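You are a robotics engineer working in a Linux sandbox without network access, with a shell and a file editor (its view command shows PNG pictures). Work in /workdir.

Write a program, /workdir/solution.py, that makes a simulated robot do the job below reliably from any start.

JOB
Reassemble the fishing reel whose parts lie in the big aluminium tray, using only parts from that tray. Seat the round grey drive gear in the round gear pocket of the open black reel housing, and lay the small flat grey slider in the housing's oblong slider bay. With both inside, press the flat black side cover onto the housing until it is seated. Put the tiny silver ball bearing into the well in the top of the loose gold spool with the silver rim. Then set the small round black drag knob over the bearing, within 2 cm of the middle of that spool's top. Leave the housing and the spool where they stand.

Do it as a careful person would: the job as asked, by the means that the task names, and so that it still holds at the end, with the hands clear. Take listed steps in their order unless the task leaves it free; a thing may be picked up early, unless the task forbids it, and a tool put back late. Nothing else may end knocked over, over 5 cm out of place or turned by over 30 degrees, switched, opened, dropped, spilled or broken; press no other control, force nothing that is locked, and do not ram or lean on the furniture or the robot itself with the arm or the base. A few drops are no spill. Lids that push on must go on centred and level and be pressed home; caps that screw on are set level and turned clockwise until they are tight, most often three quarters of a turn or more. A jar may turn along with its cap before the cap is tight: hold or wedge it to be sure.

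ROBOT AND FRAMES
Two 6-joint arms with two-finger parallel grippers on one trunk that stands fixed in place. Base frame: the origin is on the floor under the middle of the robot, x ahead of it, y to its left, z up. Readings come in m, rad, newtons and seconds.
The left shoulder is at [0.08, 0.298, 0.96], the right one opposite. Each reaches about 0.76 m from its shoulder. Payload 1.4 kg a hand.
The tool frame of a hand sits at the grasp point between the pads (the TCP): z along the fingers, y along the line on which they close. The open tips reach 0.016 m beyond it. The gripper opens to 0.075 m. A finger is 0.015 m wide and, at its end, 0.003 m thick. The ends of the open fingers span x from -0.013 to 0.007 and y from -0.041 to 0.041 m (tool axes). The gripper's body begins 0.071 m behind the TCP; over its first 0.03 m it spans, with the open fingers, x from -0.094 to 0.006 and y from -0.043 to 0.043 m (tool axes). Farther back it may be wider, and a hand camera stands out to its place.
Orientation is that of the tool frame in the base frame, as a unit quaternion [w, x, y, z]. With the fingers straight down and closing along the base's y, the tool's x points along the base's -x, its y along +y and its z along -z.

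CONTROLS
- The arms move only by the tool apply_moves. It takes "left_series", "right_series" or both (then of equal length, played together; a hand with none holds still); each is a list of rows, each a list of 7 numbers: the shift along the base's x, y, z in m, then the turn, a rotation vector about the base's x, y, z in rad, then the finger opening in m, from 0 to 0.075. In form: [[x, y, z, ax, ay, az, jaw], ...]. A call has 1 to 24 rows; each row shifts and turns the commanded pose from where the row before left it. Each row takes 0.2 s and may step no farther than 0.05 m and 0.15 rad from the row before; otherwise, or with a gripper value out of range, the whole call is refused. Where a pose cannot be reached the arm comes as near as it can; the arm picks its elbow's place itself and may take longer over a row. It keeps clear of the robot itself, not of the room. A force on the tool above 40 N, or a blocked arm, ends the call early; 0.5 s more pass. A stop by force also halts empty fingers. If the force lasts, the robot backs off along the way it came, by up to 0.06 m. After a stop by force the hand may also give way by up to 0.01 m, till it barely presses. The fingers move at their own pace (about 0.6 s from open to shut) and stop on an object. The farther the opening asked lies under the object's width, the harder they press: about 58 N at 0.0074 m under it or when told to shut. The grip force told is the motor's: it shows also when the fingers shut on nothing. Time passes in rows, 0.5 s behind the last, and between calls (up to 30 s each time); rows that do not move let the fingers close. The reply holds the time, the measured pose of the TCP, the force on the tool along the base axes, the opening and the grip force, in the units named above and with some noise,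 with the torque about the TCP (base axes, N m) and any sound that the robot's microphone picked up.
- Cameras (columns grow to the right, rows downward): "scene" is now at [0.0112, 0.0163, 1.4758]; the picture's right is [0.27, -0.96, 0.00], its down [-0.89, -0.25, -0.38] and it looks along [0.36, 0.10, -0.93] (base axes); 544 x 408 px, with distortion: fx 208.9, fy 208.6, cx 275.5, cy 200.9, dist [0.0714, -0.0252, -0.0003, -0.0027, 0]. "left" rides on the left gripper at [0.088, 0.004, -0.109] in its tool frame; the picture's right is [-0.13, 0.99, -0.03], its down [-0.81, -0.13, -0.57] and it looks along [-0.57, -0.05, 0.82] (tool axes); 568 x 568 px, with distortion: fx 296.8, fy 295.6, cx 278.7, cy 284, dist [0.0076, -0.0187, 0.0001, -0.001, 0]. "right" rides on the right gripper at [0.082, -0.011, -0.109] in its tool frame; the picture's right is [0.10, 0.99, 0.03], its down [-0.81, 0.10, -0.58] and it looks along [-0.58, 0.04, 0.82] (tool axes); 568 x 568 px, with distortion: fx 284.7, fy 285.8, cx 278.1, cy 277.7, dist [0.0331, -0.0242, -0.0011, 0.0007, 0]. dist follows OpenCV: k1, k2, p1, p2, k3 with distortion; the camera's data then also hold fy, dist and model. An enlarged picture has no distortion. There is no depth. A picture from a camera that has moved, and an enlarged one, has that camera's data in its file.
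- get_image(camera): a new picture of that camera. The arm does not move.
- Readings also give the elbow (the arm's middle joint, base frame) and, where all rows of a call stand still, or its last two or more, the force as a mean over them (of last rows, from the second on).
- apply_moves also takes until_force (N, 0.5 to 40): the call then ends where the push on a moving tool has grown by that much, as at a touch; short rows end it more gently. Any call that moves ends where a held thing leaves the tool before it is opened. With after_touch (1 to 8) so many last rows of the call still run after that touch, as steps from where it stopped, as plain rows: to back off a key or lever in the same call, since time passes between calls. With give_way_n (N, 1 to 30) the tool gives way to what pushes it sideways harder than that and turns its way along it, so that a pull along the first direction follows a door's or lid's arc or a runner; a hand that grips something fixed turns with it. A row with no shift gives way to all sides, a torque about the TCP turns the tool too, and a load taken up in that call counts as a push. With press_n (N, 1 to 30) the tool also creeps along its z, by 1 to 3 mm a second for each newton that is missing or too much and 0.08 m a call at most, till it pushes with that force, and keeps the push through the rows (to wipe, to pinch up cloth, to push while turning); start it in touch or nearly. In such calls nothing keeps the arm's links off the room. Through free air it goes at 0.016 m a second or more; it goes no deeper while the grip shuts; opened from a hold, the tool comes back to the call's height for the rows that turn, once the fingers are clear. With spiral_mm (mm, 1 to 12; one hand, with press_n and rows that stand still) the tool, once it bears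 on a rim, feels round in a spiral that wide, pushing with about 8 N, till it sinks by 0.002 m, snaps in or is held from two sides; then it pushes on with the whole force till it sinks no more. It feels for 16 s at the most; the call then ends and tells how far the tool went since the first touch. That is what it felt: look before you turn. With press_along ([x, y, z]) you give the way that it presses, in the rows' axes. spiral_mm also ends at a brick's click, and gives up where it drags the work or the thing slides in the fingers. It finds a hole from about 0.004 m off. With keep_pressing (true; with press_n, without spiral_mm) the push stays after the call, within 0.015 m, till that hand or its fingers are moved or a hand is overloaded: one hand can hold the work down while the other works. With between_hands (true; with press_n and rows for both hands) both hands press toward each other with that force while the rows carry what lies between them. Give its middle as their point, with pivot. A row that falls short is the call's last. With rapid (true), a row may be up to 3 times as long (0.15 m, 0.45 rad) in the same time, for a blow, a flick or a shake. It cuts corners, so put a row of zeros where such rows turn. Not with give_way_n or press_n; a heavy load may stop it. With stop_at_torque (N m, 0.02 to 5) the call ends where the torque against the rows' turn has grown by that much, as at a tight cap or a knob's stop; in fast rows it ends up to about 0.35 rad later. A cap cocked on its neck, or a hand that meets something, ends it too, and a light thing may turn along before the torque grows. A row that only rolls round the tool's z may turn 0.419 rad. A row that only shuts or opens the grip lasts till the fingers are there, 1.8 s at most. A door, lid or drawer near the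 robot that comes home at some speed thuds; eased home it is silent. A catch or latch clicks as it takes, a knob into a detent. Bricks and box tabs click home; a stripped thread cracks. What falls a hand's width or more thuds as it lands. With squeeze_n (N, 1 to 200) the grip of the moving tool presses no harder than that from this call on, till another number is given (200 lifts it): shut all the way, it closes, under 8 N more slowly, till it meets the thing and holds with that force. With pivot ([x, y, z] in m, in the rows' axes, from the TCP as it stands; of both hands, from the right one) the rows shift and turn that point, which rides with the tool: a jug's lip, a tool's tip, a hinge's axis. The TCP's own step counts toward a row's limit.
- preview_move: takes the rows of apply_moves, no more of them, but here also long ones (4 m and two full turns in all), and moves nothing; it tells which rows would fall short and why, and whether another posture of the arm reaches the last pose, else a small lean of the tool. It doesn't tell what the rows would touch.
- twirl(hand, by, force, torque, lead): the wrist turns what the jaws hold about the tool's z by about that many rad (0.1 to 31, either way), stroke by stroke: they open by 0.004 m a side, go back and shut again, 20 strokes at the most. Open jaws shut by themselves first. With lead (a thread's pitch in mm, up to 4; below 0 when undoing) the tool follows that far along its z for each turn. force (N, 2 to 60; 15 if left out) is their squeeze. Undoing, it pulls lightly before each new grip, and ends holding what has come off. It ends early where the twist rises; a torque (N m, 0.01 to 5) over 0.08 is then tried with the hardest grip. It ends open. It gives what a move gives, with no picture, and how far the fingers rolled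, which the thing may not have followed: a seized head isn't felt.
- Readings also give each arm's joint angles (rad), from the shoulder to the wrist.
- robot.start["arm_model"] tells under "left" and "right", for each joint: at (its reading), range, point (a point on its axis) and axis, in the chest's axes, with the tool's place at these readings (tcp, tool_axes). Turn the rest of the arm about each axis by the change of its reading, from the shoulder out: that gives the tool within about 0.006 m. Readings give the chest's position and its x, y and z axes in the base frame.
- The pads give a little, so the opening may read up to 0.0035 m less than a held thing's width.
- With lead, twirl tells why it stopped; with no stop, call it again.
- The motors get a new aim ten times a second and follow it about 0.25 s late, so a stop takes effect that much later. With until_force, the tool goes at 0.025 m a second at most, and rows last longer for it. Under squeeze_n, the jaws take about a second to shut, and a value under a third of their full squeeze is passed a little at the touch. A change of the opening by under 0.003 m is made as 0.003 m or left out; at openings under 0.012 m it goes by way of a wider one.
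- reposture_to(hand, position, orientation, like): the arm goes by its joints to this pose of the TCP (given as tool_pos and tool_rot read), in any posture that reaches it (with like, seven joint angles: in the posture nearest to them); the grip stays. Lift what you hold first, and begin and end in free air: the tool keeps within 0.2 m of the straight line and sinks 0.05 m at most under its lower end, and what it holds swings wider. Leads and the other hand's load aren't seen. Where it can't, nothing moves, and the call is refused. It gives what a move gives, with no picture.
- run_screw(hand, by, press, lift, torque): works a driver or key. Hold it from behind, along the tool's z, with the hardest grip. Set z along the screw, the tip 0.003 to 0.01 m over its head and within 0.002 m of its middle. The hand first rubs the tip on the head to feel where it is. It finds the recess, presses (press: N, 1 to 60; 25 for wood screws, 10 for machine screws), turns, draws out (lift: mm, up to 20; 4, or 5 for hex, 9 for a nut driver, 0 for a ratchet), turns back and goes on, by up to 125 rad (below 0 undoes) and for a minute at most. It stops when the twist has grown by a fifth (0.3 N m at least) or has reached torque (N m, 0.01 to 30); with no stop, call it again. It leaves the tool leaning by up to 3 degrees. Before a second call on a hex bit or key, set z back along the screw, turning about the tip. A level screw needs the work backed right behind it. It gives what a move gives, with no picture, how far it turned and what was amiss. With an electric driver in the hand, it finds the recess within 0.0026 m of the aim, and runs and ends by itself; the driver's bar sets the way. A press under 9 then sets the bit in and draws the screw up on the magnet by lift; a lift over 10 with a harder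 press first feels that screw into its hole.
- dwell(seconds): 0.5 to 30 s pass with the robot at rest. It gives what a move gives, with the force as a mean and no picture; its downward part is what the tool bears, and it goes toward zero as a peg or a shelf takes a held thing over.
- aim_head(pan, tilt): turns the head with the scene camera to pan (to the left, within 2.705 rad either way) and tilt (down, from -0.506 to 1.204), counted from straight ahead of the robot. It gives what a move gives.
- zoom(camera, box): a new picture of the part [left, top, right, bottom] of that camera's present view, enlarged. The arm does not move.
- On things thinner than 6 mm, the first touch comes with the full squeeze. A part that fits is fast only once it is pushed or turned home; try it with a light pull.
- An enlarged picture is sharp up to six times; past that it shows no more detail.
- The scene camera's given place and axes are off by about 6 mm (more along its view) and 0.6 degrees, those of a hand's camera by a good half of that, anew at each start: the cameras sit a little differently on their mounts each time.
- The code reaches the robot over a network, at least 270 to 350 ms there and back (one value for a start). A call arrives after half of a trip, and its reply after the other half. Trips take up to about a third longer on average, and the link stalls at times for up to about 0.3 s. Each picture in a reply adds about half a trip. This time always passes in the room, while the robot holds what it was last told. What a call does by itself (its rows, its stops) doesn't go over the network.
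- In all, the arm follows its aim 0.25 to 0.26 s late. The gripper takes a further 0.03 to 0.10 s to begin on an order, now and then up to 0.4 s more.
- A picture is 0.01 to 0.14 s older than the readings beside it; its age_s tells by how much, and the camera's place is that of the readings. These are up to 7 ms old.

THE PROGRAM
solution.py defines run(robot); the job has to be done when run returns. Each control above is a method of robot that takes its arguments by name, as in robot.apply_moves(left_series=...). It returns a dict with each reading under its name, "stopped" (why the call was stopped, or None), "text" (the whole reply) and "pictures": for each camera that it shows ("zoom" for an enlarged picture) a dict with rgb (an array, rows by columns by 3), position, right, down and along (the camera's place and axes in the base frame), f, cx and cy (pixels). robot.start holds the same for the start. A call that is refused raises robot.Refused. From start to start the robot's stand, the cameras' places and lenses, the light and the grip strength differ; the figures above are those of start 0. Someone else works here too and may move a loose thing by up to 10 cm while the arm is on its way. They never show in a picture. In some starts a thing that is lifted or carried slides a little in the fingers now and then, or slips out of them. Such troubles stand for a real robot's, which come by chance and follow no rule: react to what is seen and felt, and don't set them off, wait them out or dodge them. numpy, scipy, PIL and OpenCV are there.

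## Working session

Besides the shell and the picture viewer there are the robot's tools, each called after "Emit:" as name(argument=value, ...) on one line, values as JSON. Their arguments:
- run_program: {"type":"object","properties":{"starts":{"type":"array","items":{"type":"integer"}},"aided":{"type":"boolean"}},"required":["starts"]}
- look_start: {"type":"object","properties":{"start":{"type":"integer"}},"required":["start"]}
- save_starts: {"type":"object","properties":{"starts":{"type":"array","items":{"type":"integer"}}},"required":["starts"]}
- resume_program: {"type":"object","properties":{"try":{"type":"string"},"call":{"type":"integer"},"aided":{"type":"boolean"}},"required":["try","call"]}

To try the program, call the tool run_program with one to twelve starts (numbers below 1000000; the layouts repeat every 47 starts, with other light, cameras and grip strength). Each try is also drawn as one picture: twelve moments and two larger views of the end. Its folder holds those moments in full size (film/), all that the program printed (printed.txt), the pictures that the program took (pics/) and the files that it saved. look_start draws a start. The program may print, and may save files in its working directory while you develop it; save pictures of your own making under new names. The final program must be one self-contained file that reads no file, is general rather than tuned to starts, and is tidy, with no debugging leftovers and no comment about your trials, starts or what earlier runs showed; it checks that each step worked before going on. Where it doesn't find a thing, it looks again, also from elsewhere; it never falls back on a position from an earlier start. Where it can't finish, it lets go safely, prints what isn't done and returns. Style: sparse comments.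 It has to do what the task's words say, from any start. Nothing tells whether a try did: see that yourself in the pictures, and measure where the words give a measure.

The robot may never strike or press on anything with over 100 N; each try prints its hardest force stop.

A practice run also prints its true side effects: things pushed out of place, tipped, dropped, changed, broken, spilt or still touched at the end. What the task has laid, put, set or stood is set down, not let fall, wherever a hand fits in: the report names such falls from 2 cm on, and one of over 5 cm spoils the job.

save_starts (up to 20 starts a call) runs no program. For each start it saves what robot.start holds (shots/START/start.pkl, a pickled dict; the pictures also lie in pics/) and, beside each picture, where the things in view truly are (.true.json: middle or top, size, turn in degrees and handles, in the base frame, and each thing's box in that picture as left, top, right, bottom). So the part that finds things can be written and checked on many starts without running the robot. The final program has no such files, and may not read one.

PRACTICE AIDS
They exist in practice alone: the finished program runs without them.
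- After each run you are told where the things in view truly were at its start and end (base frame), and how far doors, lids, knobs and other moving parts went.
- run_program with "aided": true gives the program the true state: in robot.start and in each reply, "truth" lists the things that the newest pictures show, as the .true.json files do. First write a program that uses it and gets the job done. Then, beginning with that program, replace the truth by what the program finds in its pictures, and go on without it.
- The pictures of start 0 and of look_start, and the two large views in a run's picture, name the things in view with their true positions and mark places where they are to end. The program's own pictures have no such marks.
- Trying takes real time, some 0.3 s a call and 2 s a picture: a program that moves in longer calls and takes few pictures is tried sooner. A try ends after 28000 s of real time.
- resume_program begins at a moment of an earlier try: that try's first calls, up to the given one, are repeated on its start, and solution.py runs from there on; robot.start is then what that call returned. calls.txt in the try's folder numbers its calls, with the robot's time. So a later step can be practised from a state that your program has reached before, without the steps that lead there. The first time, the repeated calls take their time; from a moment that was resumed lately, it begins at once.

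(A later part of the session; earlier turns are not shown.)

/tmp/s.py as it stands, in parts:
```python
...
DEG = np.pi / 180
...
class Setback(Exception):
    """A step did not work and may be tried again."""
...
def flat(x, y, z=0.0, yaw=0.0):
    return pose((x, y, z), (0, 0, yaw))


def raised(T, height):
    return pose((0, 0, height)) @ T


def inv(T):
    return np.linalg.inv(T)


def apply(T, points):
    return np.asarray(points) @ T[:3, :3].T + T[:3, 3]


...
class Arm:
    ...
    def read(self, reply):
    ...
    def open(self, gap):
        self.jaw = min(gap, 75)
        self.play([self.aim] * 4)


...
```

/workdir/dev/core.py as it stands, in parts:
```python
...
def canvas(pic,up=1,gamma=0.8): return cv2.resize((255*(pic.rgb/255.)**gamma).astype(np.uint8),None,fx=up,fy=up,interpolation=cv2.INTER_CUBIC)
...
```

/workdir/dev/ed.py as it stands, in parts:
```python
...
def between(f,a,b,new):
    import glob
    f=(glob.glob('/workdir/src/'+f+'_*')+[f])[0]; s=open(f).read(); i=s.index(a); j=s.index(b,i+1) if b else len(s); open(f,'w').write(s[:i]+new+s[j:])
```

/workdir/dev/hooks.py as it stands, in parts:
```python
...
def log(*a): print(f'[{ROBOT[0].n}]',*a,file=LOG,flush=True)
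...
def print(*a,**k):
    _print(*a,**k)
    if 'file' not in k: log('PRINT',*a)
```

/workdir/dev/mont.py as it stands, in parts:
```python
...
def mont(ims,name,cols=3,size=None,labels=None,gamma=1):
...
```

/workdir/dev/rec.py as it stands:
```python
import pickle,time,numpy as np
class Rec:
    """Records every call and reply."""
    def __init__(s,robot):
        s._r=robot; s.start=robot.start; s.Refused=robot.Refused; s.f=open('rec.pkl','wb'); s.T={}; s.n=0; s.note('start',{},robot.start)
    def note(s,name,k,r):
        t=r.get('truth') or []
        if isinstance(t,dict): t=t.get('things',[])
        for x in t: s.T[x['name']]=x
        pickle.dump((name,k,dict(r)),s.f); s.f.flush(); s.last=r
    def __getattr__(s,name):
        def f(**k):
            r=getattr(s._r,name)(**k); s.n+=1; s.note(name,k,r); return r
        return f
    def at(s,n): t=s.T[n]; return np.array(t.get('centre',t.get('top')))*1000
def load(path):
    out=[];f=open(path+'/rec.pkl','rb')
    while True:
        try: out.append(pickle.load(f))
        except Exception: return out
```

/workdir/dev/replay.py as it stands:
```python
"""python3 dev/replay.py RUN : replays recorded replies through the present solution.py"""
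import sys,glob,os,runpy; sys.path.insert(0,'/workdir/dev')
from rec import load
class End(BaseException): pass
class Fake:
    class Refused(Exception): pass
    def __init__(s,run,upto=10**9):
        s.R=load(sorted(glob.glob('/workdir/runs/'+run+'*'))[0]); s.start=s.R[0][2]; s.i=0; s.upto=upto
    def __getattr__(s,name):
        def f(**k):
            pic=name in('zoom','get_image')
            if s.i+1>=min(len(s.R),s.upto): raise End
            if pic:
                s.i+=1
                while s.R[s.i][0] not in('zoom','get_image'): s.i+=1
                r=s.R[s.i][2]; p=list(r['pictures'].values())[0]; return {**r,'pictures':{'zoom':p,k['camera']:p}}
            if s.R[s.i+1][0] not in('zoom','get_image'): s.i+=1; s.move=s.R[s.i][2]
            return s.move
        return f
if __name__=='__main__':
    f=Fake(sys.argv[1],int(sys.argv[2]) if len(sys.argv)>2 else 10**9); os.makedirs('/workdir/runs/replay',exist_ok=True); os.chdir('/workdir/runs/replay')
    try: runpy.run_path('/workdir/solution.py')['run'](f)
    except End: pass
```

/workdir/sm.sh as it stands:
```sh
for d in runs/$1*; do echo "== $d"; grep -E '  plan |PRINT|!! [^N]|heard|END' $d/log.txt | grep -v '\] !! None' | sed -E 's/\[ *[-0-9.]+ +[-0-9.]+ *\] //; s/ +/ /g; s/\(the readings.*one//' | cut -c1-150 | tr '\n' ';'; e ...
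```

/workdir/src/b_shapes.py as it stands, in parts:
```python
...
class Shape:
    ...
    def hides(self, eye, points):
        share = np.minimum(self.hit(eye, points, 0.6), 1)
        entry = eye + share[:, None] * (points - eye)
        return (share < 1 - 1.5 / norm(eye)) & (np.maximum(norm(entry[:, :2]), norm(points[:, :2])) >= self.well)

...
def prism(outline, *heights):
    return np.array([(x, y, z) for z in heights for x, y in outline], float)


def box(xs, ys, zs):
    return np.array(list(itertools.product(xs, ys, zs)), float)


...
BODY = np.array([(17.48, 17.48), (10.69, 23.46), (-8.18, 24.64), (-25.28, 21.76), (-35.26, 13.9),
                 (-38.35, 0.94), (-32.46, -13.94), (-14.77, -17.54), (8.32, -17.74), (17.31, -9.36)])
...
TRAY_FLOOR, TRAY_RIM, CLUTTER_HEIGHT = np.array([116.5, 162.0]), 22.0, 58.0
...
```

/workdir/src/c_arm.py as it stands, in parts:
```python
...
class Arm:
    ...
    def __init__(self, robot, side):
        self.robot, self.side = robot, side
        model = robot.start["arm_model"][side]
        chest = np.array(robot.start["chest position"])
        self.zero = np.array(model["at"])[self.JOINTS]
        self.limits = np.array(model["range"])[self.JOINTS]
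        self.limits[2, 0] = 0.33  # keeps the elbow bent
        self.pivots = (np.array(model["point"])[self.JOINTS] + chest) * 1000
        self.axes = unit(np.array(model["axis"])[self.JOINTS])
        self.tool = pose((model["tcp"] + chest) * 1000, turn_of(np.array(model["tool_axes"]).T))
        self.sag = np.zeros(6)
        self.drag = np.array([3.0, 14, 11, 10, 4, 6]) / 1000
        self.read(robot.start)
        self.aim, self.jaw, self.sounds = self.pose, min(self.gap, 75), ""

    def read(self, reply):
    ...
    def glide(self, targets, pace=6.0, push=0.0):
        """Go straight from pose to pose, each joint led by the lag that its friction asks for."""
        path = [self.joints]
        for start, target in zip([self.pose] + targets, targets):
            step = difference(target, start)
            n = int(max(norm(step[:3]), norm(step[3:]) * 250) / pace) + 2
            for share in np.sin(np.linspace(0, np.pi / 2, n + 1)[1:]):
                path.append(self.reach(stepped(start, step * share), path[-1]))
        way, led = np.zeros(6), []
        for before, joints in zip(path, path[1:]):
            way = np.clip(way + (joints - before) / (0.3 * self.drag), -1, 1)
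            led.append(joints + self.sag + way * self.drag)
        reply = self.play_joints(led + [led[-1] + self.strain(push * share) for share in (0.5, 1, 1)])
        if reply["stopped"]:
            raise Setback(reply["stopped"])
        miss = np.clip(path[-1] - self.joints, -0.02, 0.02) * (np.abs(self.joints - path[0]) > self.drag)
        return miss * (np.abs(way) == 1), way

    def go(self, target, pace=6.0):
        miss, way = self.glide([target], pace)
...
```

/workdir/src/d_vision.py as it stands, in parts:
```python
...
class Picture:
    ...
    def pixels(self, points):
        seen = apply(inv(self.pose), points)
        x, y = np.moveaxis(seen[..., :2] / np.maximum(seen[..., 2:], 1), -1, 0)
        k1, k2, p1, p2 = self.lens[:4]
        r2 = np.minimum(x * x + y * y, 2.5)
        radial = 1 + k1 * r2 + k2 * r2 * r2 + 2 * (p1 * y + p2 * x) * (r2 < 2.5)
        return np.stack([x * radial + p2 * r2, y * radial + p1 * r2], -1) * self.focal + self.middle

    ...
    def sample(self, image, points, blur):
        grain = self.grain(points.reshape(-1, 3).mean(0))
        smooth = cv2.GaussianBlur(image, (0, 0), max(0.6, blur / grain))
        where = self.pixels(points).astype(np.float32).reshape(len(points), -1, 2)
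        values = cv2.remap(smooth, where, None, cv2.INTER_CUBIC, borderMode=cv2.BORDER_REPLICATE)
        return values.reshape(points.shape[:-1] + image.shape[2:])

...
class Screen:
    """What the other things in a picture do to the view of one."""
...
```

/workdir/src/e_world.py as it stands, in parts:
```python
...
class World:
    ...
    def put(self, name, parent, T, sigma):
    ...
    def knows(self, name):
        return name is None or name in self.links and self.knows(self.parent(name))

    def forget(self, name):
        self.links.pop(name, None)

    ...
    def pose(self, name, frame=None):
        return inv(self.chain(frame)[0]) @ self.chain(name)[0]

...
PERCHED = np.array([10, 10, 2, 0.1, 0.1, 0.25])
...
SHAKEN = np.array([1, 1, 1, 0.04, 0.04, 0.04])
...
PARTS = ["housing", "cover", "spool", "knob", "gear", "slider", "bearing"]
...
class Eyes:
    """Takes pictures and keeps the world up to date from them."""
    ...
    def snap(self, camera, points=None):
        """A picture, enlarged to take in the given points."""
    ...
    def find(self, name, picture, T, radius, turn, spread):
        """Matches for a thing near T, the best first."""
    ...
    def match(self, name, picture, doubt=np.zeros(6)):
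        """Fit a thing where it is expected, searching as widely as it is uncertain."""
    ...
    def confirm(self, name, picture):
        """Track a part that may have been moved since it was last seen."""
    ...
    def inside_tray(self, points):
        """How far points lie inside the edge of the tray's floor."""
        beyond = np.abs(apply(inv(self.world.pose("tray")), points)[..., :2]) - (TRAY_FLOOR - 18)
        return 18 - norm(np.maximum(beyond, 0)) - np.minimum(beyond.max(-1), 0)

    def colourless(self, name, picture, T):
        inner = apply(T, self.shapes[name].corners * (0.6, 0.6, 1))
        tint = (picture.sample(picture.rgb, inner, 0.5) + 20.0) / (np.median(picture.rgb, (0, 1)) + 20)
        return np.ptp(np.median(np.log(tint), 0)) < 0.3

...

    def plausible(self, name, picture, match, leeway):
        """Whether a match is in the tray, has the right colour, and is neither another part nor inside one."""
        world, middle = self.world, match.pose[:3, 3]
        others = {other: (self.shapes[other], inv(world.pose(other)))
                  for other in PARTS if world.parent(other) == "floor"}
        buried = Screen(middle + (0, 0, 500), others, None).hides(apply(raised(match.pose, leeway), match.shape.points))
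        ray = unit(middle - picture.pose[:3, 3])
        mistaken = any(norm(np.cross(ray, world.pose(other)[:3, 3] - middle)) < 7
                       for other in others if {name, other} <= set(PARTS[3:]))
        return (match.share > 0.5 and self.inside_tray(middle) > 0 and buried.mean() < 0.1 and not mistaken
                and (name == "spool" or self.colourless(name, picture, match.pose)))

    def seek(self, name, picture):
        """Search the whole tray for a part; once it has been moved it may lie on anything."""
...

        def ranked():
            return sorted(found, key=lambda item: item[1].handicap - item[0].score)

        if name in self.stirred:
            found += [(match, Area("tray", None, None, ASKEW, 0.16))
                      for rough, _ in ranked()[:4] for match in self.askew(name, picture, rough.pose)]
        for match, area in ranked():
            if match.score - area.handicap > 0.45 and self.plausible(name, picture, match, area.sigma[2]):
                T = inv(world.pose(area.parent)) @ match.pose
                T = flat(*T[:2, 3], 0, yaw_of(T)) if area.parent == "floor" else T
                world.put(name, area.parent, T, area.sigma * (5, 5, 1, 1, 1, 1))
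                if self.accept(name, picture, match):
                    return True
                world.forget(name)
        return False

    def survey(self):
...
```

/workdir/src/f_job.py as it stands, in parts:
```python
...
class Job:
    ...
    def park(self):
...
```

View /workdir/m.png

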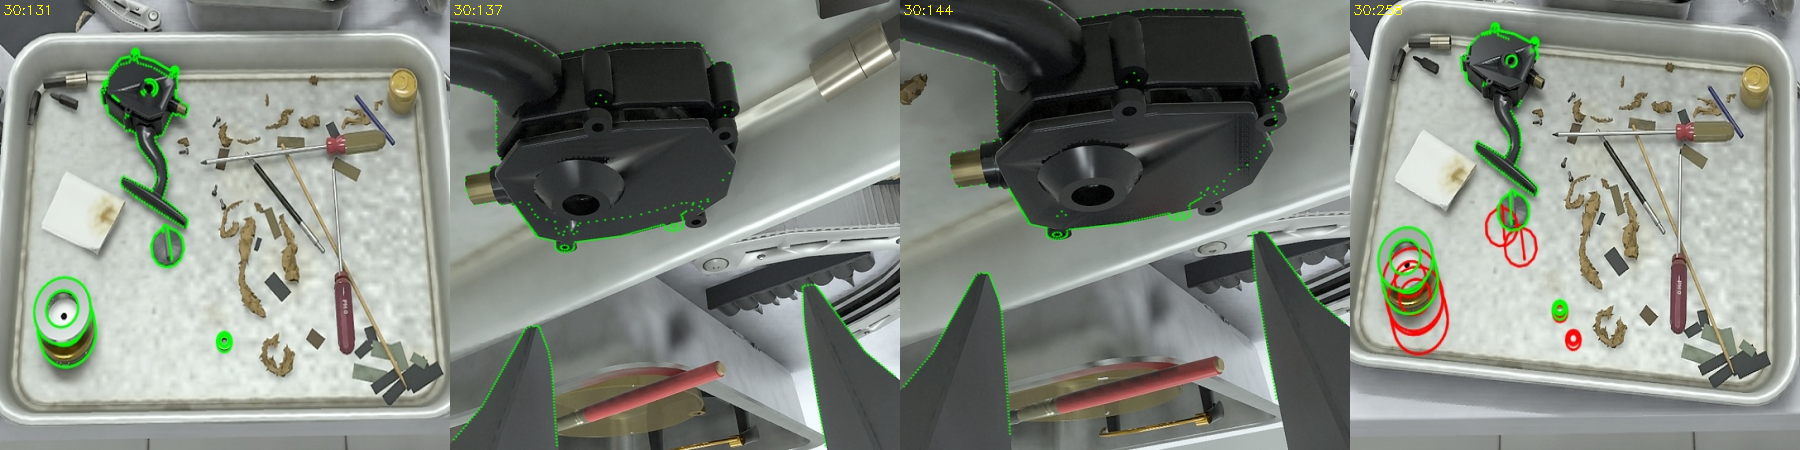

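```bash
cd /workdir && sh sm.sh 033_start28; grep -E 'R .*(cover|slider) at' runs/033_start28/log.txt | sed -E 's/ +/ /g' | cut -c1-190; python3 - <<'E'
import re,glob
for d in sorted(glob.glob('runs/02[89]*')+glob.glob('runs/03[023]*')):
    run=[];inl=False
    for l in open(d+'/log.txt'):
        m=re.match(r'\[(\d+)\] +glide \[(.*?)\] err \[(.*?)\] F \[(.*?)\]',l)
        if not m:
            if len(run)>=3: print(d[5:],run[0][0],[r[1] for r in run],[r[2] for r in run])
            run=[];continue
        z=float(m[3].split()[2])
        if z>3: run.append((m[1],z,float(m[4].split()[2])))
        else:
            if len(run)>=3: print(d[5:],run[0][0],[r[1] for r in run],[r[2] for r in run])
            run=[]
E
```

```text
== runs/033_start28
[8] plan 3.7 right housing [24. 0.7 32.1];[28] PRINT Setback: DROPPED gear 0.47.;[34] plan 1.8 right housing [16. 23.9 32.4];[78] plan 5.3 left housing [ 32. -14.4 -28.2];[104] PRINT Setback: DROPPED slider 0.51.;[110] plan 12.7 left housing [ 32. -22.1 -27.4];[142] plan 2.4 left housing [ 20. -1.1 -27.2];[159] PRINT Setback: DROPPED cover 0.78.;[165] plan 2.6 left housing [ 20. -21.4 -27. ];[175] PRINT Setback: the fingers do not get down to the cover.;[183] plan 4.0 left housing [ 24. -22.1 -28.1];[195] PRINT Setback: the fingers do not get down to the cover.;[200] plan 3.0 left housing [ 20. -21.9 -27.8];[280] press [-0.4 0.6 -2.7 0.1 0.2 -0.1] [-4.9 2.6 16.5] ['heard: snap'];[286] plan 0.0 left spool [ 8. -50.9 -37.9];[304] PRINT Setback: DROPPED bearing 1.00.;[309] plan 0.1 left spool [ 8. -26.9 -38.2];[327] PRINT Setback: DROPPED knob 0.83.;[335] plan 5.9 left spool [ 0. -52.4 -37.3];[376] PRINT The reel is assembled.;[376] END t=2089;
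[110] R False housing slider at [ 6.9 20.3 12.8] mid [ 6.5 21. 17. ] yaw 5.3 tilt 3.8 | true mid [ 7.3 17.8 21.6] yaw 7 tilt 1 base [526. -5. 768.4] -119.0
[142] R True housing slider at [-18.5 2.5 7.5] mid [-18.9 3. 11.6] yaw -2.5 tilt 1.8 | true mid [-18.5 2.3 12.6] yaw 1 tilt 0 base [526. -5. 768.4] -119.0
[165] R True housing slider at [-18.5 2.6 7.5] mid [-18.9 3.1 11.6] yaw -2.5 tilt 1.8 | true mid [-18.5 2.3 12.6] yaw 1 tilt 0 base [526. -5. 768.4] -119.0
[165] R False housing cover at [ 21. -23.9 11.5] mid [ 10.5 -22.7 18. ] yaw 5.6 tilt 7.7 | true mid [ 11.3 -24.6 19.6] yaw 6 tilt 11 base [526. -5. 768.4] -119.0
[183] R True housing slider at [-18.5 2.6 7.5] mid [-18.9 3.1 11.6] yaw -2.5 tilt 1.8 | true mid [-18.5 2.3 12.6] yaw 1 tilt 0 base [526. -5. 768.4] -119.0
[183] R False housing cover at [ 21.7 -25. 13.1] mid [ 11.3 -24.2 19.9] yaw 6.0 tilt 10.8 | true mid [ 11.3 -24.6 19.6] yaw 6 tilt 11 base [526. -5. 768.4] -119.0
[200] R True housing slider at [-18.5 2.6 7.5] mid [-18.9 3.1 11.6] yaw -2.5 tilt 1.8 | true mid [-18.5 2.3 12.6] yaw 1 tilt 0 base [526. -5. 768.4] -119.0
[200] R False housing cover at [ 21. -23.8 11.5] mid [ 10.6 -22.9 18.3] yaw 5.9 tilt 9.4 | true mid [ 11.3 -24.6 19.6] yaw 6 tilt 11 base [526. -5. 768.4] -119.0
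[266] R True housing slider at [-18.5 2.6 7.5] mid [-18.9 3.1 11.6] yaw -2.5 tilt 1.8 | true mid [-18.5 1.7 12.6] yaw 1 tilt 0 base [527. -3. 768.4] -121.0
[266] R True housing cover at [ 0.2 0.1 16.6] mid [-10.6 2.9 22.2] yaw 0.2 tilt 0.3 | true mid [-11. 2.7 21.6] yaw 1 tilt 0 base [527. -3. 768.4] -121.0
[286] R True housing slider at [-18.5 2.6 7.5] mid [-18.9 3.1 11.6] yaw -2.5 tilt 1.8 | true mid [-18.2 3.1 12.6] yaw 1 tilt 0 base [527. -3. 768.4] -121.0
[286] R True housing cover at [-0. 0.3 15. ] mid [-10.8 3.1 20.6] yaw -0.1 tilt 0.4 | true mid [-11. 2.7 20.6] yaw 0 tilt 0 base [527. -3. 768.4] -121.0
[309] R True housing slider at [-18.5 2.6 7.5] mid [-18.9 3.1 11.6] yaw -2.5 tilt 1.8 | true mid [-17.7 2.2 12.6] yaw 1 tilt 0 base [528. -3. 768.4] -121.0
[309] R True housing cover at [-0.1 0.3 15. ] mid [-10.9 3.1 20.6] yaw -0.0 tilt 0.4 | true mid [-10.5 1.9 20.6] yaw 0 tilt 0 base [528. -3. 768.4] -121.0
[335] R True housing slider at [-18.5 2.6 7.5] mid [-18.9 3.1 11.6] yaw -2.5 tilt 1.8 | true mid [-17.7 2.2 12.6] yaw 1 tilt 0 base [528. -3. 768.4] -121.0
[335] R True housing cover at [-0.1 0.3 15. ] mid [-10.9 3.1 20.6] yaw -0.0 tilt 0.4 | true mid [-10.5 1.9 20.6] yaw 0 tilt 0 base [528. -3. 768.4] -121.0
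[376] R True housing slider at [-18.5 2.6 7.5] mid [-18.9 3.1 11.6] yaw -2.5 tilt 1.8 | true mid [-17.7 2.2 12.6] yaw 1 tilt 0 base [528. -3. 768.4] -121.0
[376] R True housing cover at [-0.1 0.1 14.8] mid [-10.8 3. 20.3] yaw 0.0 tilt 0.1 | true mid [-10.5 1.9 20.6] yaw 0 tilt 0 base [528. -3. 768.4] -121.0
029_start0 31 [6.4, 5.4, 5.0, 4.4, 4.5] [3.1, 3.7, 3.1, 5.0, 5.4]
029_start1 150 [7.5, 7.8, 7.1, 7.2, 6.8] [3.7, 3.4, 5.1, 3.9, 4.5]
029_start1 158 [4.0, 3.9, 5.2, 4.9, 3.7] [3.5, 2.1, 2.1, 1.0, 5.0]
029_start1 169 [3.5, 4.5, 3.6, 3.2, 3.5] [2.6, 1.8, 1.6, 3.6, 2.7]
029_start26 94 [6.6, 6.5, 6.5, 6.3, 6.0] [4.3, 5.4, 5.3, 5.7, 6.7]
030_start1 103 [4.4, 4.4, 3.8, 4.2, 4.0, 4.3] [3.2, 1.4, 2.0, 3.0, 0.0, 1.4]
030_start1 110 [3.7, 4.4, 4.6, 3.5, 4.2, 4.2] [2.0, 1.7, 0.9, 3.5, 2.9, 0.9]
030_start1 190 [7.4, 4.7, 4.0, 3.6, 3.8, 3.4] [-0.7, 0.6, 0.5, 1.8, 1.2, 3.2]
030_start1 218 [10.5, 10.3, 10.5, 9.5, 9.7] [5.0, 6.9, 7.1, 7.8, 8.7]
030_start1 224 [4.0, 4.1, 3.6, 4.2, 4.3, 4.3] [4.6, 4.5, 4.5, 4.3, 4.8, 5.2]
030_start1 231 [3.9, 3.2, 3.9] [4.7, 7.0, 5.9]
030_start1 252 [10.3, 10.0, 9.8, 9.3, 9.3] [9.9, 10.7, 9.9, 10.3, 12.5]
030_start1 313 [4.7, 4.8, 4.6, 4.3, 3.9] [3.6, 3.3, 3.8, 4.3, 5.1]
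030_start1 324 [4.5, 4.9, 5.1, 4.0, 3.8] [2.3, 4.3, 2.3, 5.9, 6.3]
030_start1 344 [4.7, 4.9, 4.2, 3.3, 3.7] [2.7, 0.9, 4.9, 4.4, 6.0]
030_start1 361 [3.9, 3.6, 3.7] [3.6, 3.4, 3.8]
030_start1 386 [4.7, 3.9, 4.2, 3.9, 3.8] [2.3, 3.4, 2.1, 3.8, 4.8]
030_start1 394 [3.8, 3.5, 3.5, 3.4] [2.6, 3.0, 3.0, 3.3]
030_start1 404 [3.4, 3.5, 3.1] [3.0, 1.9, 1.7]
030_start1 413 [4.6, 3.6, 3.9] [1.0, 1.1, 1.8]
030_start1 424 [4.4, 4.2, 3.4, 3.4, 3.6] [1.3, 2.1, 2.3, 4.3, 5.5]
030_start2 57 [4.8, 4.8, 4.5, 4.5, 4.0] [4.8, 4.4, 3.3, 5.2, 7.4]
030_start5 179 [4.7, 4.6, 4.4, 4.3, 3.4] [3.8, 3.9, 6.2, 2.3, 4.8]
030_start7 242 [3.3, 3.2, 3.2, 3.2, 3.3, 3.2] [4.7, 5.0, 4.3, 5.5, 4.9, 4.4]
030_start7 249 [3.5, 3.5, 3.6, 3.5, 3.5, 3.4] [4.1, 3.4, 3.9, 4.9, 4.2, 5.0]
030_start7 256 [3.5, 3.6, 3.6, 3.6, 3.6, 3.6] [6.0, 4.1, 5.2, 4.8, 4.7, 3.9]
030_start7 263 [9.2, 9.2, 9.1, 8.9, 8.9] [7.9, 8.2, 9.0, 9.5, 10.2]
030_start7 269 [4.2, 4.1, 4.1, 4.0, 4.0, 4.0] [4.1, 4.6, 3.7, 5.2, 4.2, 4.6]
030_start7 276 [4.1, 4.2, 4.2, 4.2, 4.2, 4.1] [4.8, 3.8, 4.9, 4.6, 4.4, 4.8]
030_start7 283 [4.2, 4.2, 4.2, 4.2, 4.2, 4.2] [4.8, 4.8, 4.3, 5.6, 4.3, 4.1]
030_start7 290 [4.2, 4.2, 4.3, 4.3, 4.3, 4.3] [5.3, 4.8, 5.0, 5.2, 4.2, 4.7]
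030_start7 297 [9.6, 9.7, 9.5, 9.5, 9.4] [8.0, 8.3, 9.3, 9.2, 10.5]
030_start7 303 [4.4, 4.3, 4.3, 4.4, 4.3, 4.4] [4.5, 5.7, 5.1, 5.6, 5.3, 5.2]
030_start7 310 [4.4, 4.4, 4.4, 4.4, 4.4, 4.4] [4.0, 5.0, 4.9, 4.3, 5.1, 4.6]
030_start7 317 [4.4, 4.4, 4.4, 4.4, 4.5, 4.3] [5.3, 5.0, 5.7, 5.5, 4.8, 4.6]
030_start7 324 [4.4, 4.5, 4.5, 4.6, 4.6, 4.6] [4.5, 4.7, 5.4, 4.3, 4.9, 5.2]
030_start7 331 [10.2, 10.1, 10.0, 10.1, 10.0] [8.2, 7.0, 8.5, 9.8, 10.1]
030_start7 337 [4.7, 4.6, 4.6, 4.6, 4.6, 4.7] [3.4, 5.3, 5.4, 4.2, 5.1, 4.7]
030_start7 344 [4.6, 4.6, 4.6, 4.6, 4.6, 4.6] [4.8, 5.5, 4.0, 4.3, 5.6, 4.3]
030_start7 351 [4.7, 4.7, 4.7, 4.7, 4.7, 4.7] [4.4, 4.6, 4.9, 5.7, 4.0, 4.6]
030_start7 358 [4.6, 4.6, 4.6, 4.6, 4.6, 4.6] [5.4, 4.2, 4.6, 4.5, 5.0, 5.1]
030_start7 365 [10.1, 10.1, 10.0, 10.0, 9.8] [7.2, 9.5, 9.4, 9.7, 11.2]
033_start30 140 [6.9, 6.8, 7.1, 7.3, 7.4, 7.3] [4.8, 6.2, 4.1, 4.6, 3.3, 2.9]
033_start30 147 [6.7, 6.3, 6.1, 6.2, 6.1, 5.5] [3.6, 6.5, 6.0, 2.9, 3.5, 2.3]
033_start30 168 [12.3, 12.3, 11.5, 11.3, 11.2] [6.9, 7.5, 7.7, 8.7, 9.0]
033_start30 200 [12.0, 11.9, 11.7, 11.3, 10.5] [7.5, 6.0, 7.2, 8.3, 10.4]
033_start30 216 [11.8, 11.5, 11.0, 10.1, 10.0] [5.8, 4.0, 5.7, 8.6, 6.9]
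033_start30 248 [9.5, 9.9, 9.1, 8.6, 7.5] [6.0, 6.0, 6.6, 5.6, 6.7]
033_start30 279 [3.7, 3.6, 3.7, 3.6, 3.6, 3.9] [3.5, 3.4, 4.2, 3.7, 3.9, 2.2]
033_start30 286 [3.4, 3.6, 3.5, 3.5, 3.6, 3.5] [4.1, 2.3, 3.5, 2.2, 3.5, 3.3]
033_start30 293 [11.8, 11.7, 11.5, 11.5, 10.6] [5.7, 6.1, 5.7, 6.9, 7.0]
033_start30 299 [9.9, 9.1, 9.1, 9.1, 9.2, 9.2] [2.6, 4.7, 4.1, 4.9, 4.7, 3.6]
033_start30 326 [5.5, 4.9, 4.9, 4.9] [4.0, 5.1, 4.8, 5.0]
033_start32 183 [3.4, 3.3, 3.2] [3.8, 4.6, 4.7]
```

```bash
cd /workdir && cat dev/late.py && python3 - <<'E'
from dev.ed import *
sub('c','''        self.aim, self.jaw, self.sounds = self.pose, min(self.gap, 75), ""
''','''        self.aim, self.jaw, self.sounds, self.balked = self.pose, min(self.gap, 75), "", 0
''')
sub('c','''            raise Setback(reply["stopped"])
''','''            raise Setback(reply["stopped"])
        self.balked = self.balked + 1 if self.pose[2, 3] > targets[-1][2, 3] + 5 else 0
        if self.balked >= 3:
            raise Setback(f"something is in the {self.side} hand's way")
''')
sub('e','def plausible(self, name, picture, match, leeway):','def plausible(self, name, picture, match, area):')
sub('e','''        buried = Screen(middle + (0, 0, 500), others, None).hides(apply(raised(match.pose, leeway), match.shape.points))
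''','''        lying = area.parent == "floor"
        body = apply(raised(match.pose, area.sigma[2]), match.shape.points * (1, 1, not lying))
        buried = Screen(middle + (0, 0, 500), others, None).hides(body)
''')
sub('e','''        return (match.share > 0.5 and self.inside_tray(middle) > 0 and buried.mean() < 0.1 and not mistaken
                and (name''','''        return (match.share > (0.3 if area.parent in PARTS else 0.5) and self.inside_tray(middle) > 0
                and buried.mean() < 0.1 and not mistaken
                and (name''')
sub('e','self.plausible(name, picture, match, area.sigma[2])','self.plausible(name, picture, match, area)')
E
```

```text
"""python3 dev/late.py RUN... : seeks each dropped part in the next scene picture"""
import sys,re,os; sys.path.insert(0,'/workdir')
from dev.core import *
from replay import Fake
N={v:k for k,v in NAMES.items()}; ims=[]; labels=[]
for d in sorted(x for a in sys.argv[1:] for x in glob.glob('/workdir/runs/'+a)):
    f=Fake(os.path.basename(d)); f.R=load(d); f.start=f.R[0][2]; j=Job(f); e=j.eyes; w=j.world; j.park(); e.survey()
    L=open(d+'/log.txt').read(); picks=[(int(a),b) for a,b in re.findall(r'\[(\d+)\] pick (\w+)',L)]
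    drops=[int(a) for a in re.findall(r'\[(\d+)\] PRINT Setback: (?:DROPPED|.*left the tool)',L)]
    scenes=[i for i,r in enumerate(f.R) if r[0]=='zoom' and r[1]['camera']=='scene' and i>8 and f.R[i-1][0]!='get_image']
    for a,n in zip([0]+scenes,scenes):
        if a>drops[-1]: break
        for i,name in picks:
            if a<=i<n: e.stirred.add(name); w.forget(name); last=name
        f.i=n-1; t=time.time(); e.survey(); p=e.overview; name=last
        if not any(a<x<n for x in drops): continue
        tr={x['name']:x for r in f.R[:n+6] for x in r[2].get('truth',[])}; H=tr['gear pocket']; H=flat(*(np.array(H['top'])*1000-(0,0,2.6)),H['yaw']*DEG); x=tr[N[name]]
        print(d[14:],n,name,f't={time.time()-t:.0f}','true',apply(inv(H),np.array(x['centre'])*1000).round(),x['tilt'],end=' | '); im=canvas(p,2)
        if w.knows(name) and w.knows('housing'):
            T=w.pose(name,'housing'); c=e.shapes[name].corners; print(w.parent(name),apply(T,(c.min(0)+c.max(0))/2).round(),round(tilt_of(T)/DEG),f'{e.match(name,p).score:.2f}',j.in_place(name),end=' '); draw(im,p,w.pose(name),e.shapes[name],up=2)
        print([x for x in PARTS if not w.knows(x)],flush=True)
        u=np.clip((p.pixels(apply(w.pose('housing')@inv(H),np.array(x['centre'])*1000))*2).astype(int),130,9999); ims.append(im[u[1]-130:u[1]+130,u[0]-130:u[0]+130]); labels.append(d[23:]+f':{n}')
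mont(ims,'/workdir/m.png',6,260,labels)
```

```bash
cd /workdir && (timeout 570 python3 dev/late.py '033_start3[01]' > /tmp/l1.txt 2>&1 & timeout 570 python3 dev/late.py '033_start2[89]' > /tmp/l2.txt 2>&1; wait; cut -c1-170 /tmp/l1.txt /tmp/l2.txt)
```

```text
033_start30 34 gear t=10 true [70. 46.  9.] 0 | floor [71. 46.  8.] 0 0.70 False []
033_start30 105 slider t=10 true [-17.   2.  12.] 0 | housing [-17.   2.  12.] 3 0.58 True []
033_start30 131 cover t=22 true [-10.   4.  23.] 1 | housing [-10.   6.  21.] 1 0.81 False []
033_start30 514 bearing t=31 true [ -23. -159.   26.] 0 | ['housing', 'cover', 'gear', 'slider']
Traceback (most recent call last):
  File "/workdir/dev/late.py", line 22, in <module>
    u=np.clip((p.pixels(apply(w.pose('housing')@inv(H),np.array(x['centre'])*1000))*2).astype(int),130,9999); ims.append(im[u[1]-130:u[1]+130,u[0]-130:u[0]+130]); labels.
                              ~~~~~~^^^^^^^^^^^
  File "/workdir/src/e_world.py", line 103, in pose
    return inv(self.chain(frame)[0]) @ self.chain(name)[0]
                                       ~~~~~~~~~~^^^^^^
  File "/workdir/src/e_world.py", line 96, in chain
    parent, link = self.links[name]
                   ~~~~~~~~~~^^^^^^
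KeyError: 'housing'
033_start28 34 gear t=10 true [76. 44.  9.] 0 | floor [76. 45.  8.] 0 0.76 False []
033_start28 110 slider t=11 true [ 7. 18. 22.] 1 | housing [ 7. 20. 17.] 4 0.60 False []
033_start28 165 cover t=27 true [ 11. -25.  20.] 11 | housing [ 11. -23.  18.] 8 0.84 False []
033_start28 309 bearing t=5 true [  28. -169.   26.] 0 | spool [  25. -170.   25.] 5 0.76 True []
033_start28 335 knob t=8 true [  28. -152.   38.] 0 | spool [  26. -152.   37.] 0 0.72 False []
033_start29 45 gear t=9 true [56. 24. 14.] 21 | ['gear']
033_start29 115 slider t=10 true [  36. -123.    5.] 0 | floor [  36. -124.    4.] 0 0.68 False []
033_start29 168 cover t=25 true [ 49. -86.  11.] 16 | tray [ 50. -89.  14.] 16 0.81 False []
033_start29 273 bearing t=6 true [  61. -153.    3.] 0 | floor [  60. -155.    2.] 0 0.66 False []
033_start29 325 knob t=7 true [  40. -121.    6.] 0 | floor [  38. -122.    5.] 0 0.83 False []
```

```bash
cd /workdir && (timeout 570 python3 dev/late.py '033_start3[123]' '029_start[01]' > /tmp/l1.txt 2>&1 & timeout 570 python3 dev/late.py '030_start*' > /tmp/l2.txt 2>&1; wait; cut -c1-150 /tmp/l1.txt /tmp/l2.txt | sed -E 's/ +/ /g')
```

```text
029_start0 41 gear t=10 true [137. 87. 9.] 0 | floor [137. 88. 8.] 0 0.68 False []
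029_start0 109 slider t=10 true [-3. 11. 23.] 7 | housing [-3. 12. 21.] 8 0.67 False []
029_start0 161 cover t=26 true [-9. 5. 22.] 1 | housing [-8. 4. 25.] 1 0.74 False []
029_start0 316 bearing t=6 true [ 45. -154. 2.] 0 | floor [ 46. -155. 2.] 0 0.70 False []
029_start1 36 gear t=8 true [-1. 1. 12.] 0 | housing [-1. 0. 11.] 3 0.89 True []
029_start1 65 slider t=10 true [-19. 3. 12.] 0 | tray [-21. 6. 7.] 9 0.62 False []
029_start1 87 cover t=22 true [ 76. -131. 5.] 0 | floor [ 76. -133. 5.] 0 0.81 False []
029_start1 113 cover t=25 true [ 24. -58. 15.] 4 | tray [ 24. -59. 15.] 4 0.74 False []
033_start31 35 gear t=9 true [55. 36. 13.] 20 | tray [57. 35. 13.] 21 0.63 False []
033_start31 105 slider t=11 true [ 7. 18. 21.] 0 | housing [ 5. 21. 16.] 3 0.61 False []
033_start31 155 cover t=28 true [ 8. -24. 19.] 11 | housing [ 9. -25. 21.] 8 0.51 False []
033_start31 237 bearing t=6 true [ 19. -168. 25.] 0 | spool [ 20. -170. 25.] 3 0.73 True []
033_start31 263 knob t=8 true [ 17. -169. 37.] 0 | spool [ 19. -172. 41.] 6 0.85 True []
033_start32 36 gear t=8 true [102. 64. 9.] 0 | floor [102. 65. 8.] 0 0.75 False []
033_start32 109 slider t=10 true [ 7. 16. 21.] 1 | housing [ 6. 19. 17.] 4 0.66 False []
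033_start32 160 cover t=28 true [ 6. -21. 19.] 11 | housing [ 6. -22. 19.] 9 0.85 False []
033_start32 234 bearing t=6 true [ 108. -130. 2.] 0 | floor [ 109. -132. 2.] 0 0.55 False []
033_start32 287 knob t=7 true [ 16. -167. 37.] 0 | spool [ 16. -169. 37.] 3 0.85 True []
033_start33 37 gear t=9 true [-0. 1. 14.] 11 | tray [ 2. -3. 19.] 14 0.77 False []
033_start33 100 slider t=11 true [11. 20. 22.] 1 | tray [ 9. 24. 14.] 1 0.59 False []
033_start33 152 cover t=28 true [ 33. -37. 15.] 21 | tray [ 34. -38. 17.] 21 0.67 False []
033_start33 263 bearing t=6 true [ 86. -136. 3.] 0 | floor [ 86. -139. 3.] 0 0.68 False []
030_start0 34 gear t=10 true [112. 69. 9.] 0 | floor [112. 70. 8.] 0 0.69 False []
030_start0 95 slider t=11 true [-5. 12. 15.] 46 | ['slider']
030_start1 36 gear t=10 true [76. 49. 9.] 0 | floor [77. 49. 8.] 0 0.79 False []
030_start1 96 slider t=11 true [29. 27. 5.] 0 | floor [29. 26. 4.] 0 0.62 False []
030_start1 569 cover t=26 true [ -2. -26. 19.] 16 | housing [-11. 1. 20.] 1 0.72 True []
030_start2 34 gear t=10 true [57. 39. 16.] 4 | ['gear']
030_start2 146 slider t=10 true [-1. 14. 18.] 29 | housing [ 1. 14. 17.] 6 0.61 False []
030_start2 205 cover t=23 true [ 63. -99. 10.] 17 | tray [ 64. -102. 14.] 15 0.89 False []
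030_start2 289 bearing t=10 true [ 113. -122. 2.] 0 | floor [ 113. -124. 2.] 0 0.66 False ['gear']
030_start2 339 knob t=13 true [ 38. -124. 5.] 0 | floor [ 37. -124. 5.] 0 0.83 False ['gear']
030_start5 42 gear t=9 true [61. 37. 9.] 0 | floor [61. 37. 8.] 0 0.72 False []
030_start5 110 slider t=10 true [-3. 11. 23.] 7 | housing [-6. 14. 17.] 4 0.61 False []
030_start5 158 cover t=25 true [ 33. -55. 16.] 1 | tray [ 34. -56. 16.] 1 0.79 False []
030_start5 233 bearing t=6 true [ 23. -166. 26.] 0 | spool [ 22. -166. 26.] 3 0.87 True []
030_start5 260 knob t=8 true [ 27. -157. 37.] 0 | spool [ 26. -157. 38.] 5 0.64 False []
030_start6 37 gear t=10 true [91. 62. 10.] 3 | floor [92. 63. 8.] 0 0.74 False []
030_start6 103 slider t=11 true [ 35. -56. 16.] 6 | tray [ 35. -57. 14.] 4 0.55 False []
030_start6 185 cover t=27 true [ 40. -67. 16.] 2 | tray [ 40. -68. 17.] 2 0.70 False []
```

```bash
cd /workdir && cat > dev/hidetest.py <<'E'
import sys,re,os; sys.path.insert(0,'/workdir')
from dev.core import *
from replay import Fake
ims=[];labels=[]
for a in sys.argv[1:]:
    d,ns=a.split(':'); d='/workdir/runs/'+d
    f=Fake(os.path.basename(d)); f.R=load(d); f.start=f.R[0][2]; j=Job(f); e=j.eyes; w=j.world; j.park(); e.survey()
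    L=open(d+'/log.txt').read()
    for n in map(int,ns.split(',')):
        f.i=n-1; p=e.snap('scene',apply(w.pose('tray'),box(*np.outer(TRAY_FLOOR+6,(-1,1)),(0,25))))
        for x in('cover','gear','slider'): w.forget(x)
        e.confirm('housing',p); p.pose=w.pose(p.frame); H=w.pose('housing')
        out=[]
        for x in('gear','slider'):
            m=re.findall(rf'\[{n}\] R \w+ \w+ {x} at \[(.*?)\].*?yaw (\S+)',L)
            if not m: continue
            w.put(x,'housing',flat(*map(float,m[0][0].split()),float(m[0][1])*DEG),0.3*SHAKEN); k=e.match(x,p); out.append(f'{x} {k.score:.2f} sh {k.share:.2f}')
        ms=e.find('cover',p,H@pose((0,0,15)),4,0.1,np.diag(PERCHED**2))[:1]
        g=p.sample(p.grey,apply(H,np.vstack([prism((BODY-(-10,3))*s+(-10,3),19) for s in(.2,.35,.5,.65,.8)])),0.5)/np.median(p.grey)
        print(d[14:],n,out,[f'cover {m.score:.2f} sh {m.share:.2f} dark {m.shape.dark}' for m in ms],np.percentile(g,[20,50,80]).round(2),flush=True)
        u=p.pixels(apply(H,(-10,0,15))).astype(int); im=canvas(p,3); u=np.maximum(u*3,150); ims.append(im[u[1]-150:u[1]+150,u[0]-150:u[0]+150]); labels.append(d[14:]+f':{n}')
mont(ims,'/workdir/m.png',6,300,labels)
E
grep -h -E 'R .* slider at' runs/032_start1[3459]/log.txt | cut -c1-6 | tr '\n' ' '; python3 dev/hidetest.py 033_start30:105,131 029_start0:161 030_start1:569 033_start28:142,165,266 033_start31:155 033_start32:160 032_start27:79,141
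```

```text
[83] R [115]  [133]  [162]  [190]  [77] R [119]  [136]  [164]  [197]  [82] R [120]  [136]  [165]  [196]  [79] R [108]  [126]  [155]  [188]  033_start30 105 ['gear 0.59 sh 0.59', 'slider 0.53 sh 0.78'] ['cover 0.50 sh 0.99 dark False'] [0.05 0.19 0.55]
033_start30 131 ['gear -0.03 sh 0.60', 'slider -0.06 sh 0.86'] ['cover 0.81 sh 0.60 dark True'] [0.15 0.19 0.21]
029_start0 161 ['gear -0.09 sh 0.62', 'slider -0.09 sh 0.87'] ['cover 0.72 sh 0.59 dark True'] [0.16 0.2  0.23]
030_start1 569 ['gear 0.15 sh 0.71', 'slider 0.14 sh 0.75'] ['cover 0.18 sh 1.00 dark False'] [1.03 1.08 1.12]
033_start28 142 ['gear 0.67 sh 0.61', 'slider 0.62 sh 0.79'] ['cover 0.47 sh 0.99 dark False'] [0.04 0.28 0.49]
033_start28 165 ['gear 0.33 sh 0.61', 'slider 0.41 sh 0.89'] ['cover 0.41 sh 0.25 dark True'] [0.04 0.3  0.78]
033_start28 266 ['gear -0.03 sh 0.62', 'slider -0.11 sh 0.88'] ['cover 0.89 sh 0.59 dark True'] [0.13 0.17 0.2 ]
033_start31 155 ['gear 0.33 sh 0.63', 'slider 0.39 sh 0.91'] ['cover 0.71 sh 0.30 dark True'] [0.06 0.29 0.6 ]
033_start32 160 ['gear 0.23 sh 0.62', 'slider 0.33 sh 0.86'] ['cover 0.58 sh 0.54 dark True'] [0.05 0.34 0.87]
032_start27 79 ['gear 0.70 sh 0.62', 'slider 0.52 sh 0.88'] ['cover 0.56 sh 0.44 dark True'] [0.04 0.26 0.52]
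032_start27 141 ['gear -0.03 sh 0.63', 'slider -0.11 sh 0.88'] ['cover 0.91 sh 0.58 dark True'] [0.15 0.19 0.21]
```

View /workdir/m.png

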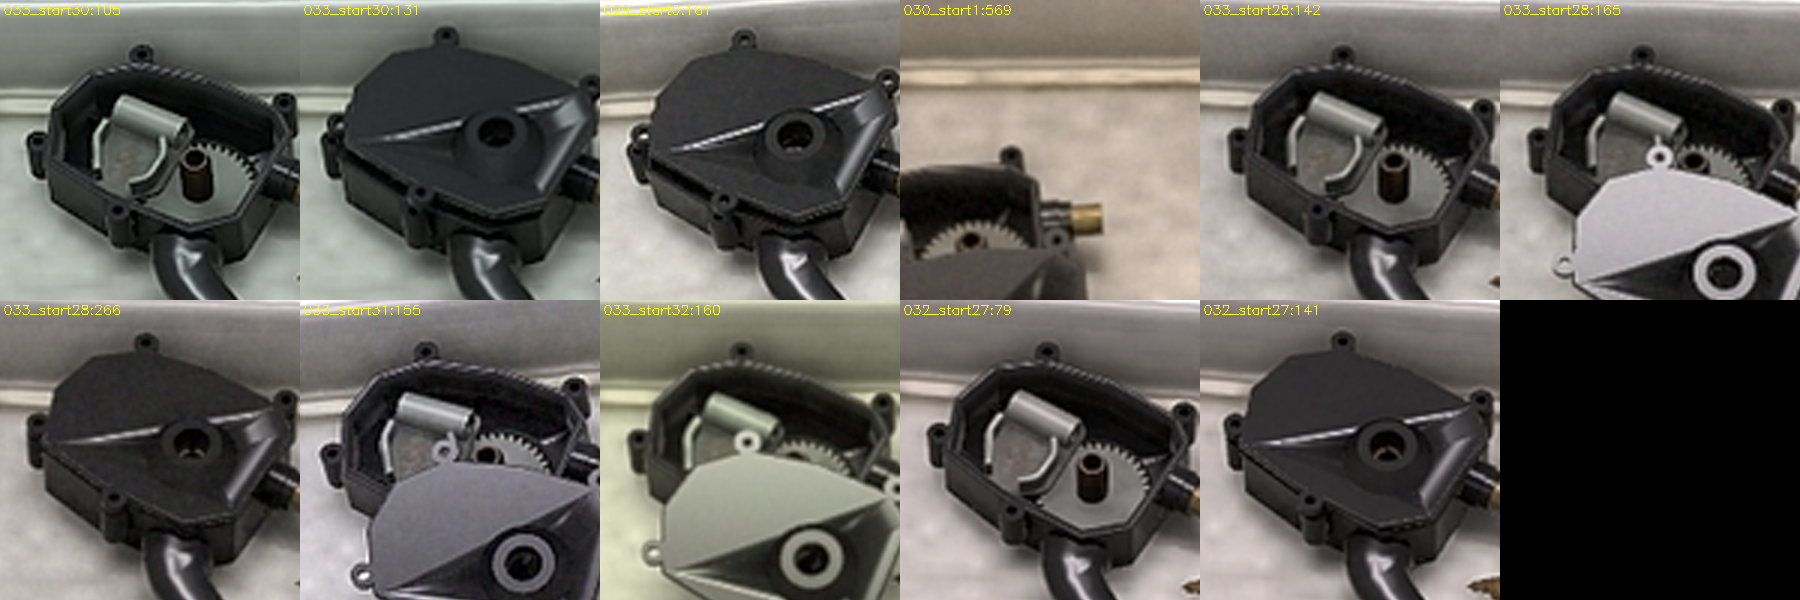

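```bash
cd /workdir && python3 - <<'E'
from dev.ed import *
between('e','        return (match.share > (0.3','    def seek(','''        return (match.share > 0.5 and self.inside_tray(middle) > 0 and buried.mean() < 0.1 and not mistaken
                and (name == "spool" or self.colourless(name, picture, match.pose))
                and not self.shows_through("slider", picture, match))

    def shows_through(self, name, picture, match):
        """Whether a part that the match would hide is in plain sight: the open housing has the cover's outline."""
        if not self.world.knows(name):
            return False
        back = inv(match.pose)
        points = apply(back @ self.world.pose(name), self.shapes[name].corners)
        hidden = match.shape.hides(apply(back, picture.pose[:3, 3]), points)
        return hidden.mean() > 0.8 and self.match(name, picture).score > 0.25

''')
E
(timeout 570 python3 dev/late.py '033_start3[2]' '029_start0' > /tmp/l1.txt 2>&1 & timeout 570 python3 dev/late.py '030_start1' 033_start30 > /tmp/l2.txt 2>&1; wait; grep -h start /tmp/l1.txt /tmp/l2.txt | cut -c1-150| sed -E 's/ +/ /g')
```

```text
029_start0 41 gear t=10 true [137. 87. 9.] 0 | floor [137. 88. 8.] 0 0.68 False []
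029_start0 109 slider t=11 true [-3. 11. 23.] 7 | housing [-3. 12. 21.] 8 0.67 False []
029_start0 161 cover t=26 true [-9. 5. 22.] 1 | housing [-8. 4. 25.] 1 0.74 False []
029_start0 316 bearing t=7 true [ 45. -154. 2.] 0 | floor [ 46. -155. 2.] 0 0.70 False []
033_start32 36 gear t=10 true [102. 64. 9.] 0 | floor [102. 65. 8.] 0 0.75 False []
033_start32 109 slider t=10 true [ 7. 16. 21.] 1 | housing [ 6. 19. 17.] 4 0.66 False []
033_start32 160 cover t=28 true [ 6. -21. 19.] 11 | housing [ 6. -22. 19.] 9 0.85 False []
033_start32 234 bearing t=5 true [ 108. -130. 2.] 0 | floor [ 109. -132. 2.] 0 0.55 False []
033_start32 287 knob t=7 true [ 16. -167. 37.] 0 | spool [ 16. -169. 37.] 3 0.85 True []
030_start1 36 gear t=9 true [76. 49. 9.] 0 | floor [77. 49. 8.] 0 0.79 False []
030_start1 96 slider t=10 true [29. 27. 5.] 0 | floor [29. 26. 4.] 0 0.62 False []
030_start1 569 cover t=28 true [ -2. -26. 19.] 16 | housing [-11. 1. 20.] 1 0.72 True []
033_start30 34 gear t=10 true [70. 46. 9.] 0 | floor [71. 46. 8.] 0 0.70 False []
033_start30 105 slider t=11 true [-17. 2. 12.] 0 | housing [-17. 2. 12.] 3 0.58 True []
033_start30 131 cover t=24 true [-10. 4. 23.] 1 | housing [-10. 6. 21.] 1 0.81 False []
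033_start30 514 bearing t=25 true [ -23. -159. 26.] 0 | ['housing', 'cover', 'gear', 'slider']
```

```bash
cd /workdir && cat > /tmp/dbg.py <<'E'
import sys; sys.path.insert(0,'/workdir'); sys.argv=['x','030_start1']
from dev.core import *
_s=Eyes.shows_through
def s(self,name,picture,match):
    r=_s(self,name,picture,match)
    if match.shape.radius>30 and self.world.knows(name): print('  ST',r,round(match.score,2),round(match.share,2),self.world.pose(name,'housing')[:3,3].round(),round(self.match(name,picture).score,2))
    elif match.shape.radius>30: print('  ST unknown')
    return r
Eyes.shows_through=s
exec(open('/workdir/dev/late.py').read())
E
python3 /tmp/dbg.py | tail -8; grep -E '\[(5[0-9][0-9])\] R .* (slider|cover) at' runs/030_start1/log.txt | sed -E 's/ +/ /g' | cut -c1-200
```

```text
  ST unknown
  ST unknown
030_start1 36 gear t=7 true [76. 49.  9.] 0 | floor [77. 49.  8.] 0 0.79 False []
030_start1 96 slider t=8 true [29. 27.  5.] 0 | floor [29. 26.  4.] 0 0.62 False []
[545] R True housing slider at [-23.8 -0.5 8. ] mid [-24.4 -0.1 12.2] yaw 0.2 tilt 5.0 | true mid [-24.1 0.5 11.6] yaw 3 tilt 0 base [535. 101. 753.4] -84.0
[569] R True housing slider at [-23.8 -0.5 7.9] mid [-24.5 -0.1 12.1] yaw 0.2 tilt 5.1 | true mid [-24.1 0.5 11.6] yaw 3 tilt 0 base [535. 101. 753.4] -84.0
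[569] R False housing cover at [ 0.9 -7.7 22.8] mid [-9.7 -5. 28.7] yaw 1.3 tilt 2.1 | true mid [ -1.7 -26. 18.6] yaw 0 tilt 16 base [535. 101. 753.4] -84.0
[582] R True housing cover at [-0.1 -0.9 14. ] mid [-10.8 1.9 19.6] yaw 0.3 tilt 0.6 | true mid [ -1.7 -26. 18.6] yaw 0 tilt 16 base [535. 101. 753.4] -84.0
[599] R True housing cover at [ 0. -0.9 13.9] mid [-10.7 1.9 19.5] yaw 0.4 tilt 0.6 | true mid [ -1.7 -26. 18.6] yaw 0 tilt 16 base [535. 101. 753.4] -84.0Traceback (most recent call last):
  File "/tmp/dbg.py", line 10, in <module>
    exec(open('/workdir/dev/late.py').read())
    ~~~~^^^^^^^^^^^^^^^^^^^^^^^^^^^^^^^^^^^^^
  File "<string>", line 15, in <module>
  File "/workdir/src/e_world.py", line 384, in survey
    self.seek(name, picture)
    ~~~~~~~~~^^^^^^^^^^^^^^^
  File "/workdir/src/e_world.py", line 362, in seek
    if match.score - area.handicap > 0.45 and self.plausible(name, picture, match, area):
                                              ~~~~~~~~~~~~~~^^^^^^^^^^^^^^^^^^^^^^^^^^^^
  File "/workdir/src/e_world.py", line 329, in plausible
    and not self.shows_through("slider", picture, match))
            ~~~~~~~~~~~~~~~~~~^^^^^^^^^^^^^^^^^^^^^^^^^^
  File "/tmp/dbg.py", line 6, in s
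    if match.shape.radius>30 and self.world.knows(name): print('  ST',r,round(match.score,2),round(match.share,2),self.world.pose(name,'housing')[:3,3].round(),round(self.match(name,picture).score,2))
                                                                                                                  ~~~~~~~~~~~~~~~^^^^^^^^^^^^^^^^
  File "/workdir/src/e_world.py", line 103, in pose
    return inv(self.chain(frame)[0]) @ self.chain(name)[0]
               ~~~~~~~~~~^^^^^^^
  File "/workdir/src/e_world.py", line 96, in chain
    parent, link = self.links[name]
                   ~~~~~~~~~~^^^^^^
KeyError: 'housing'
```

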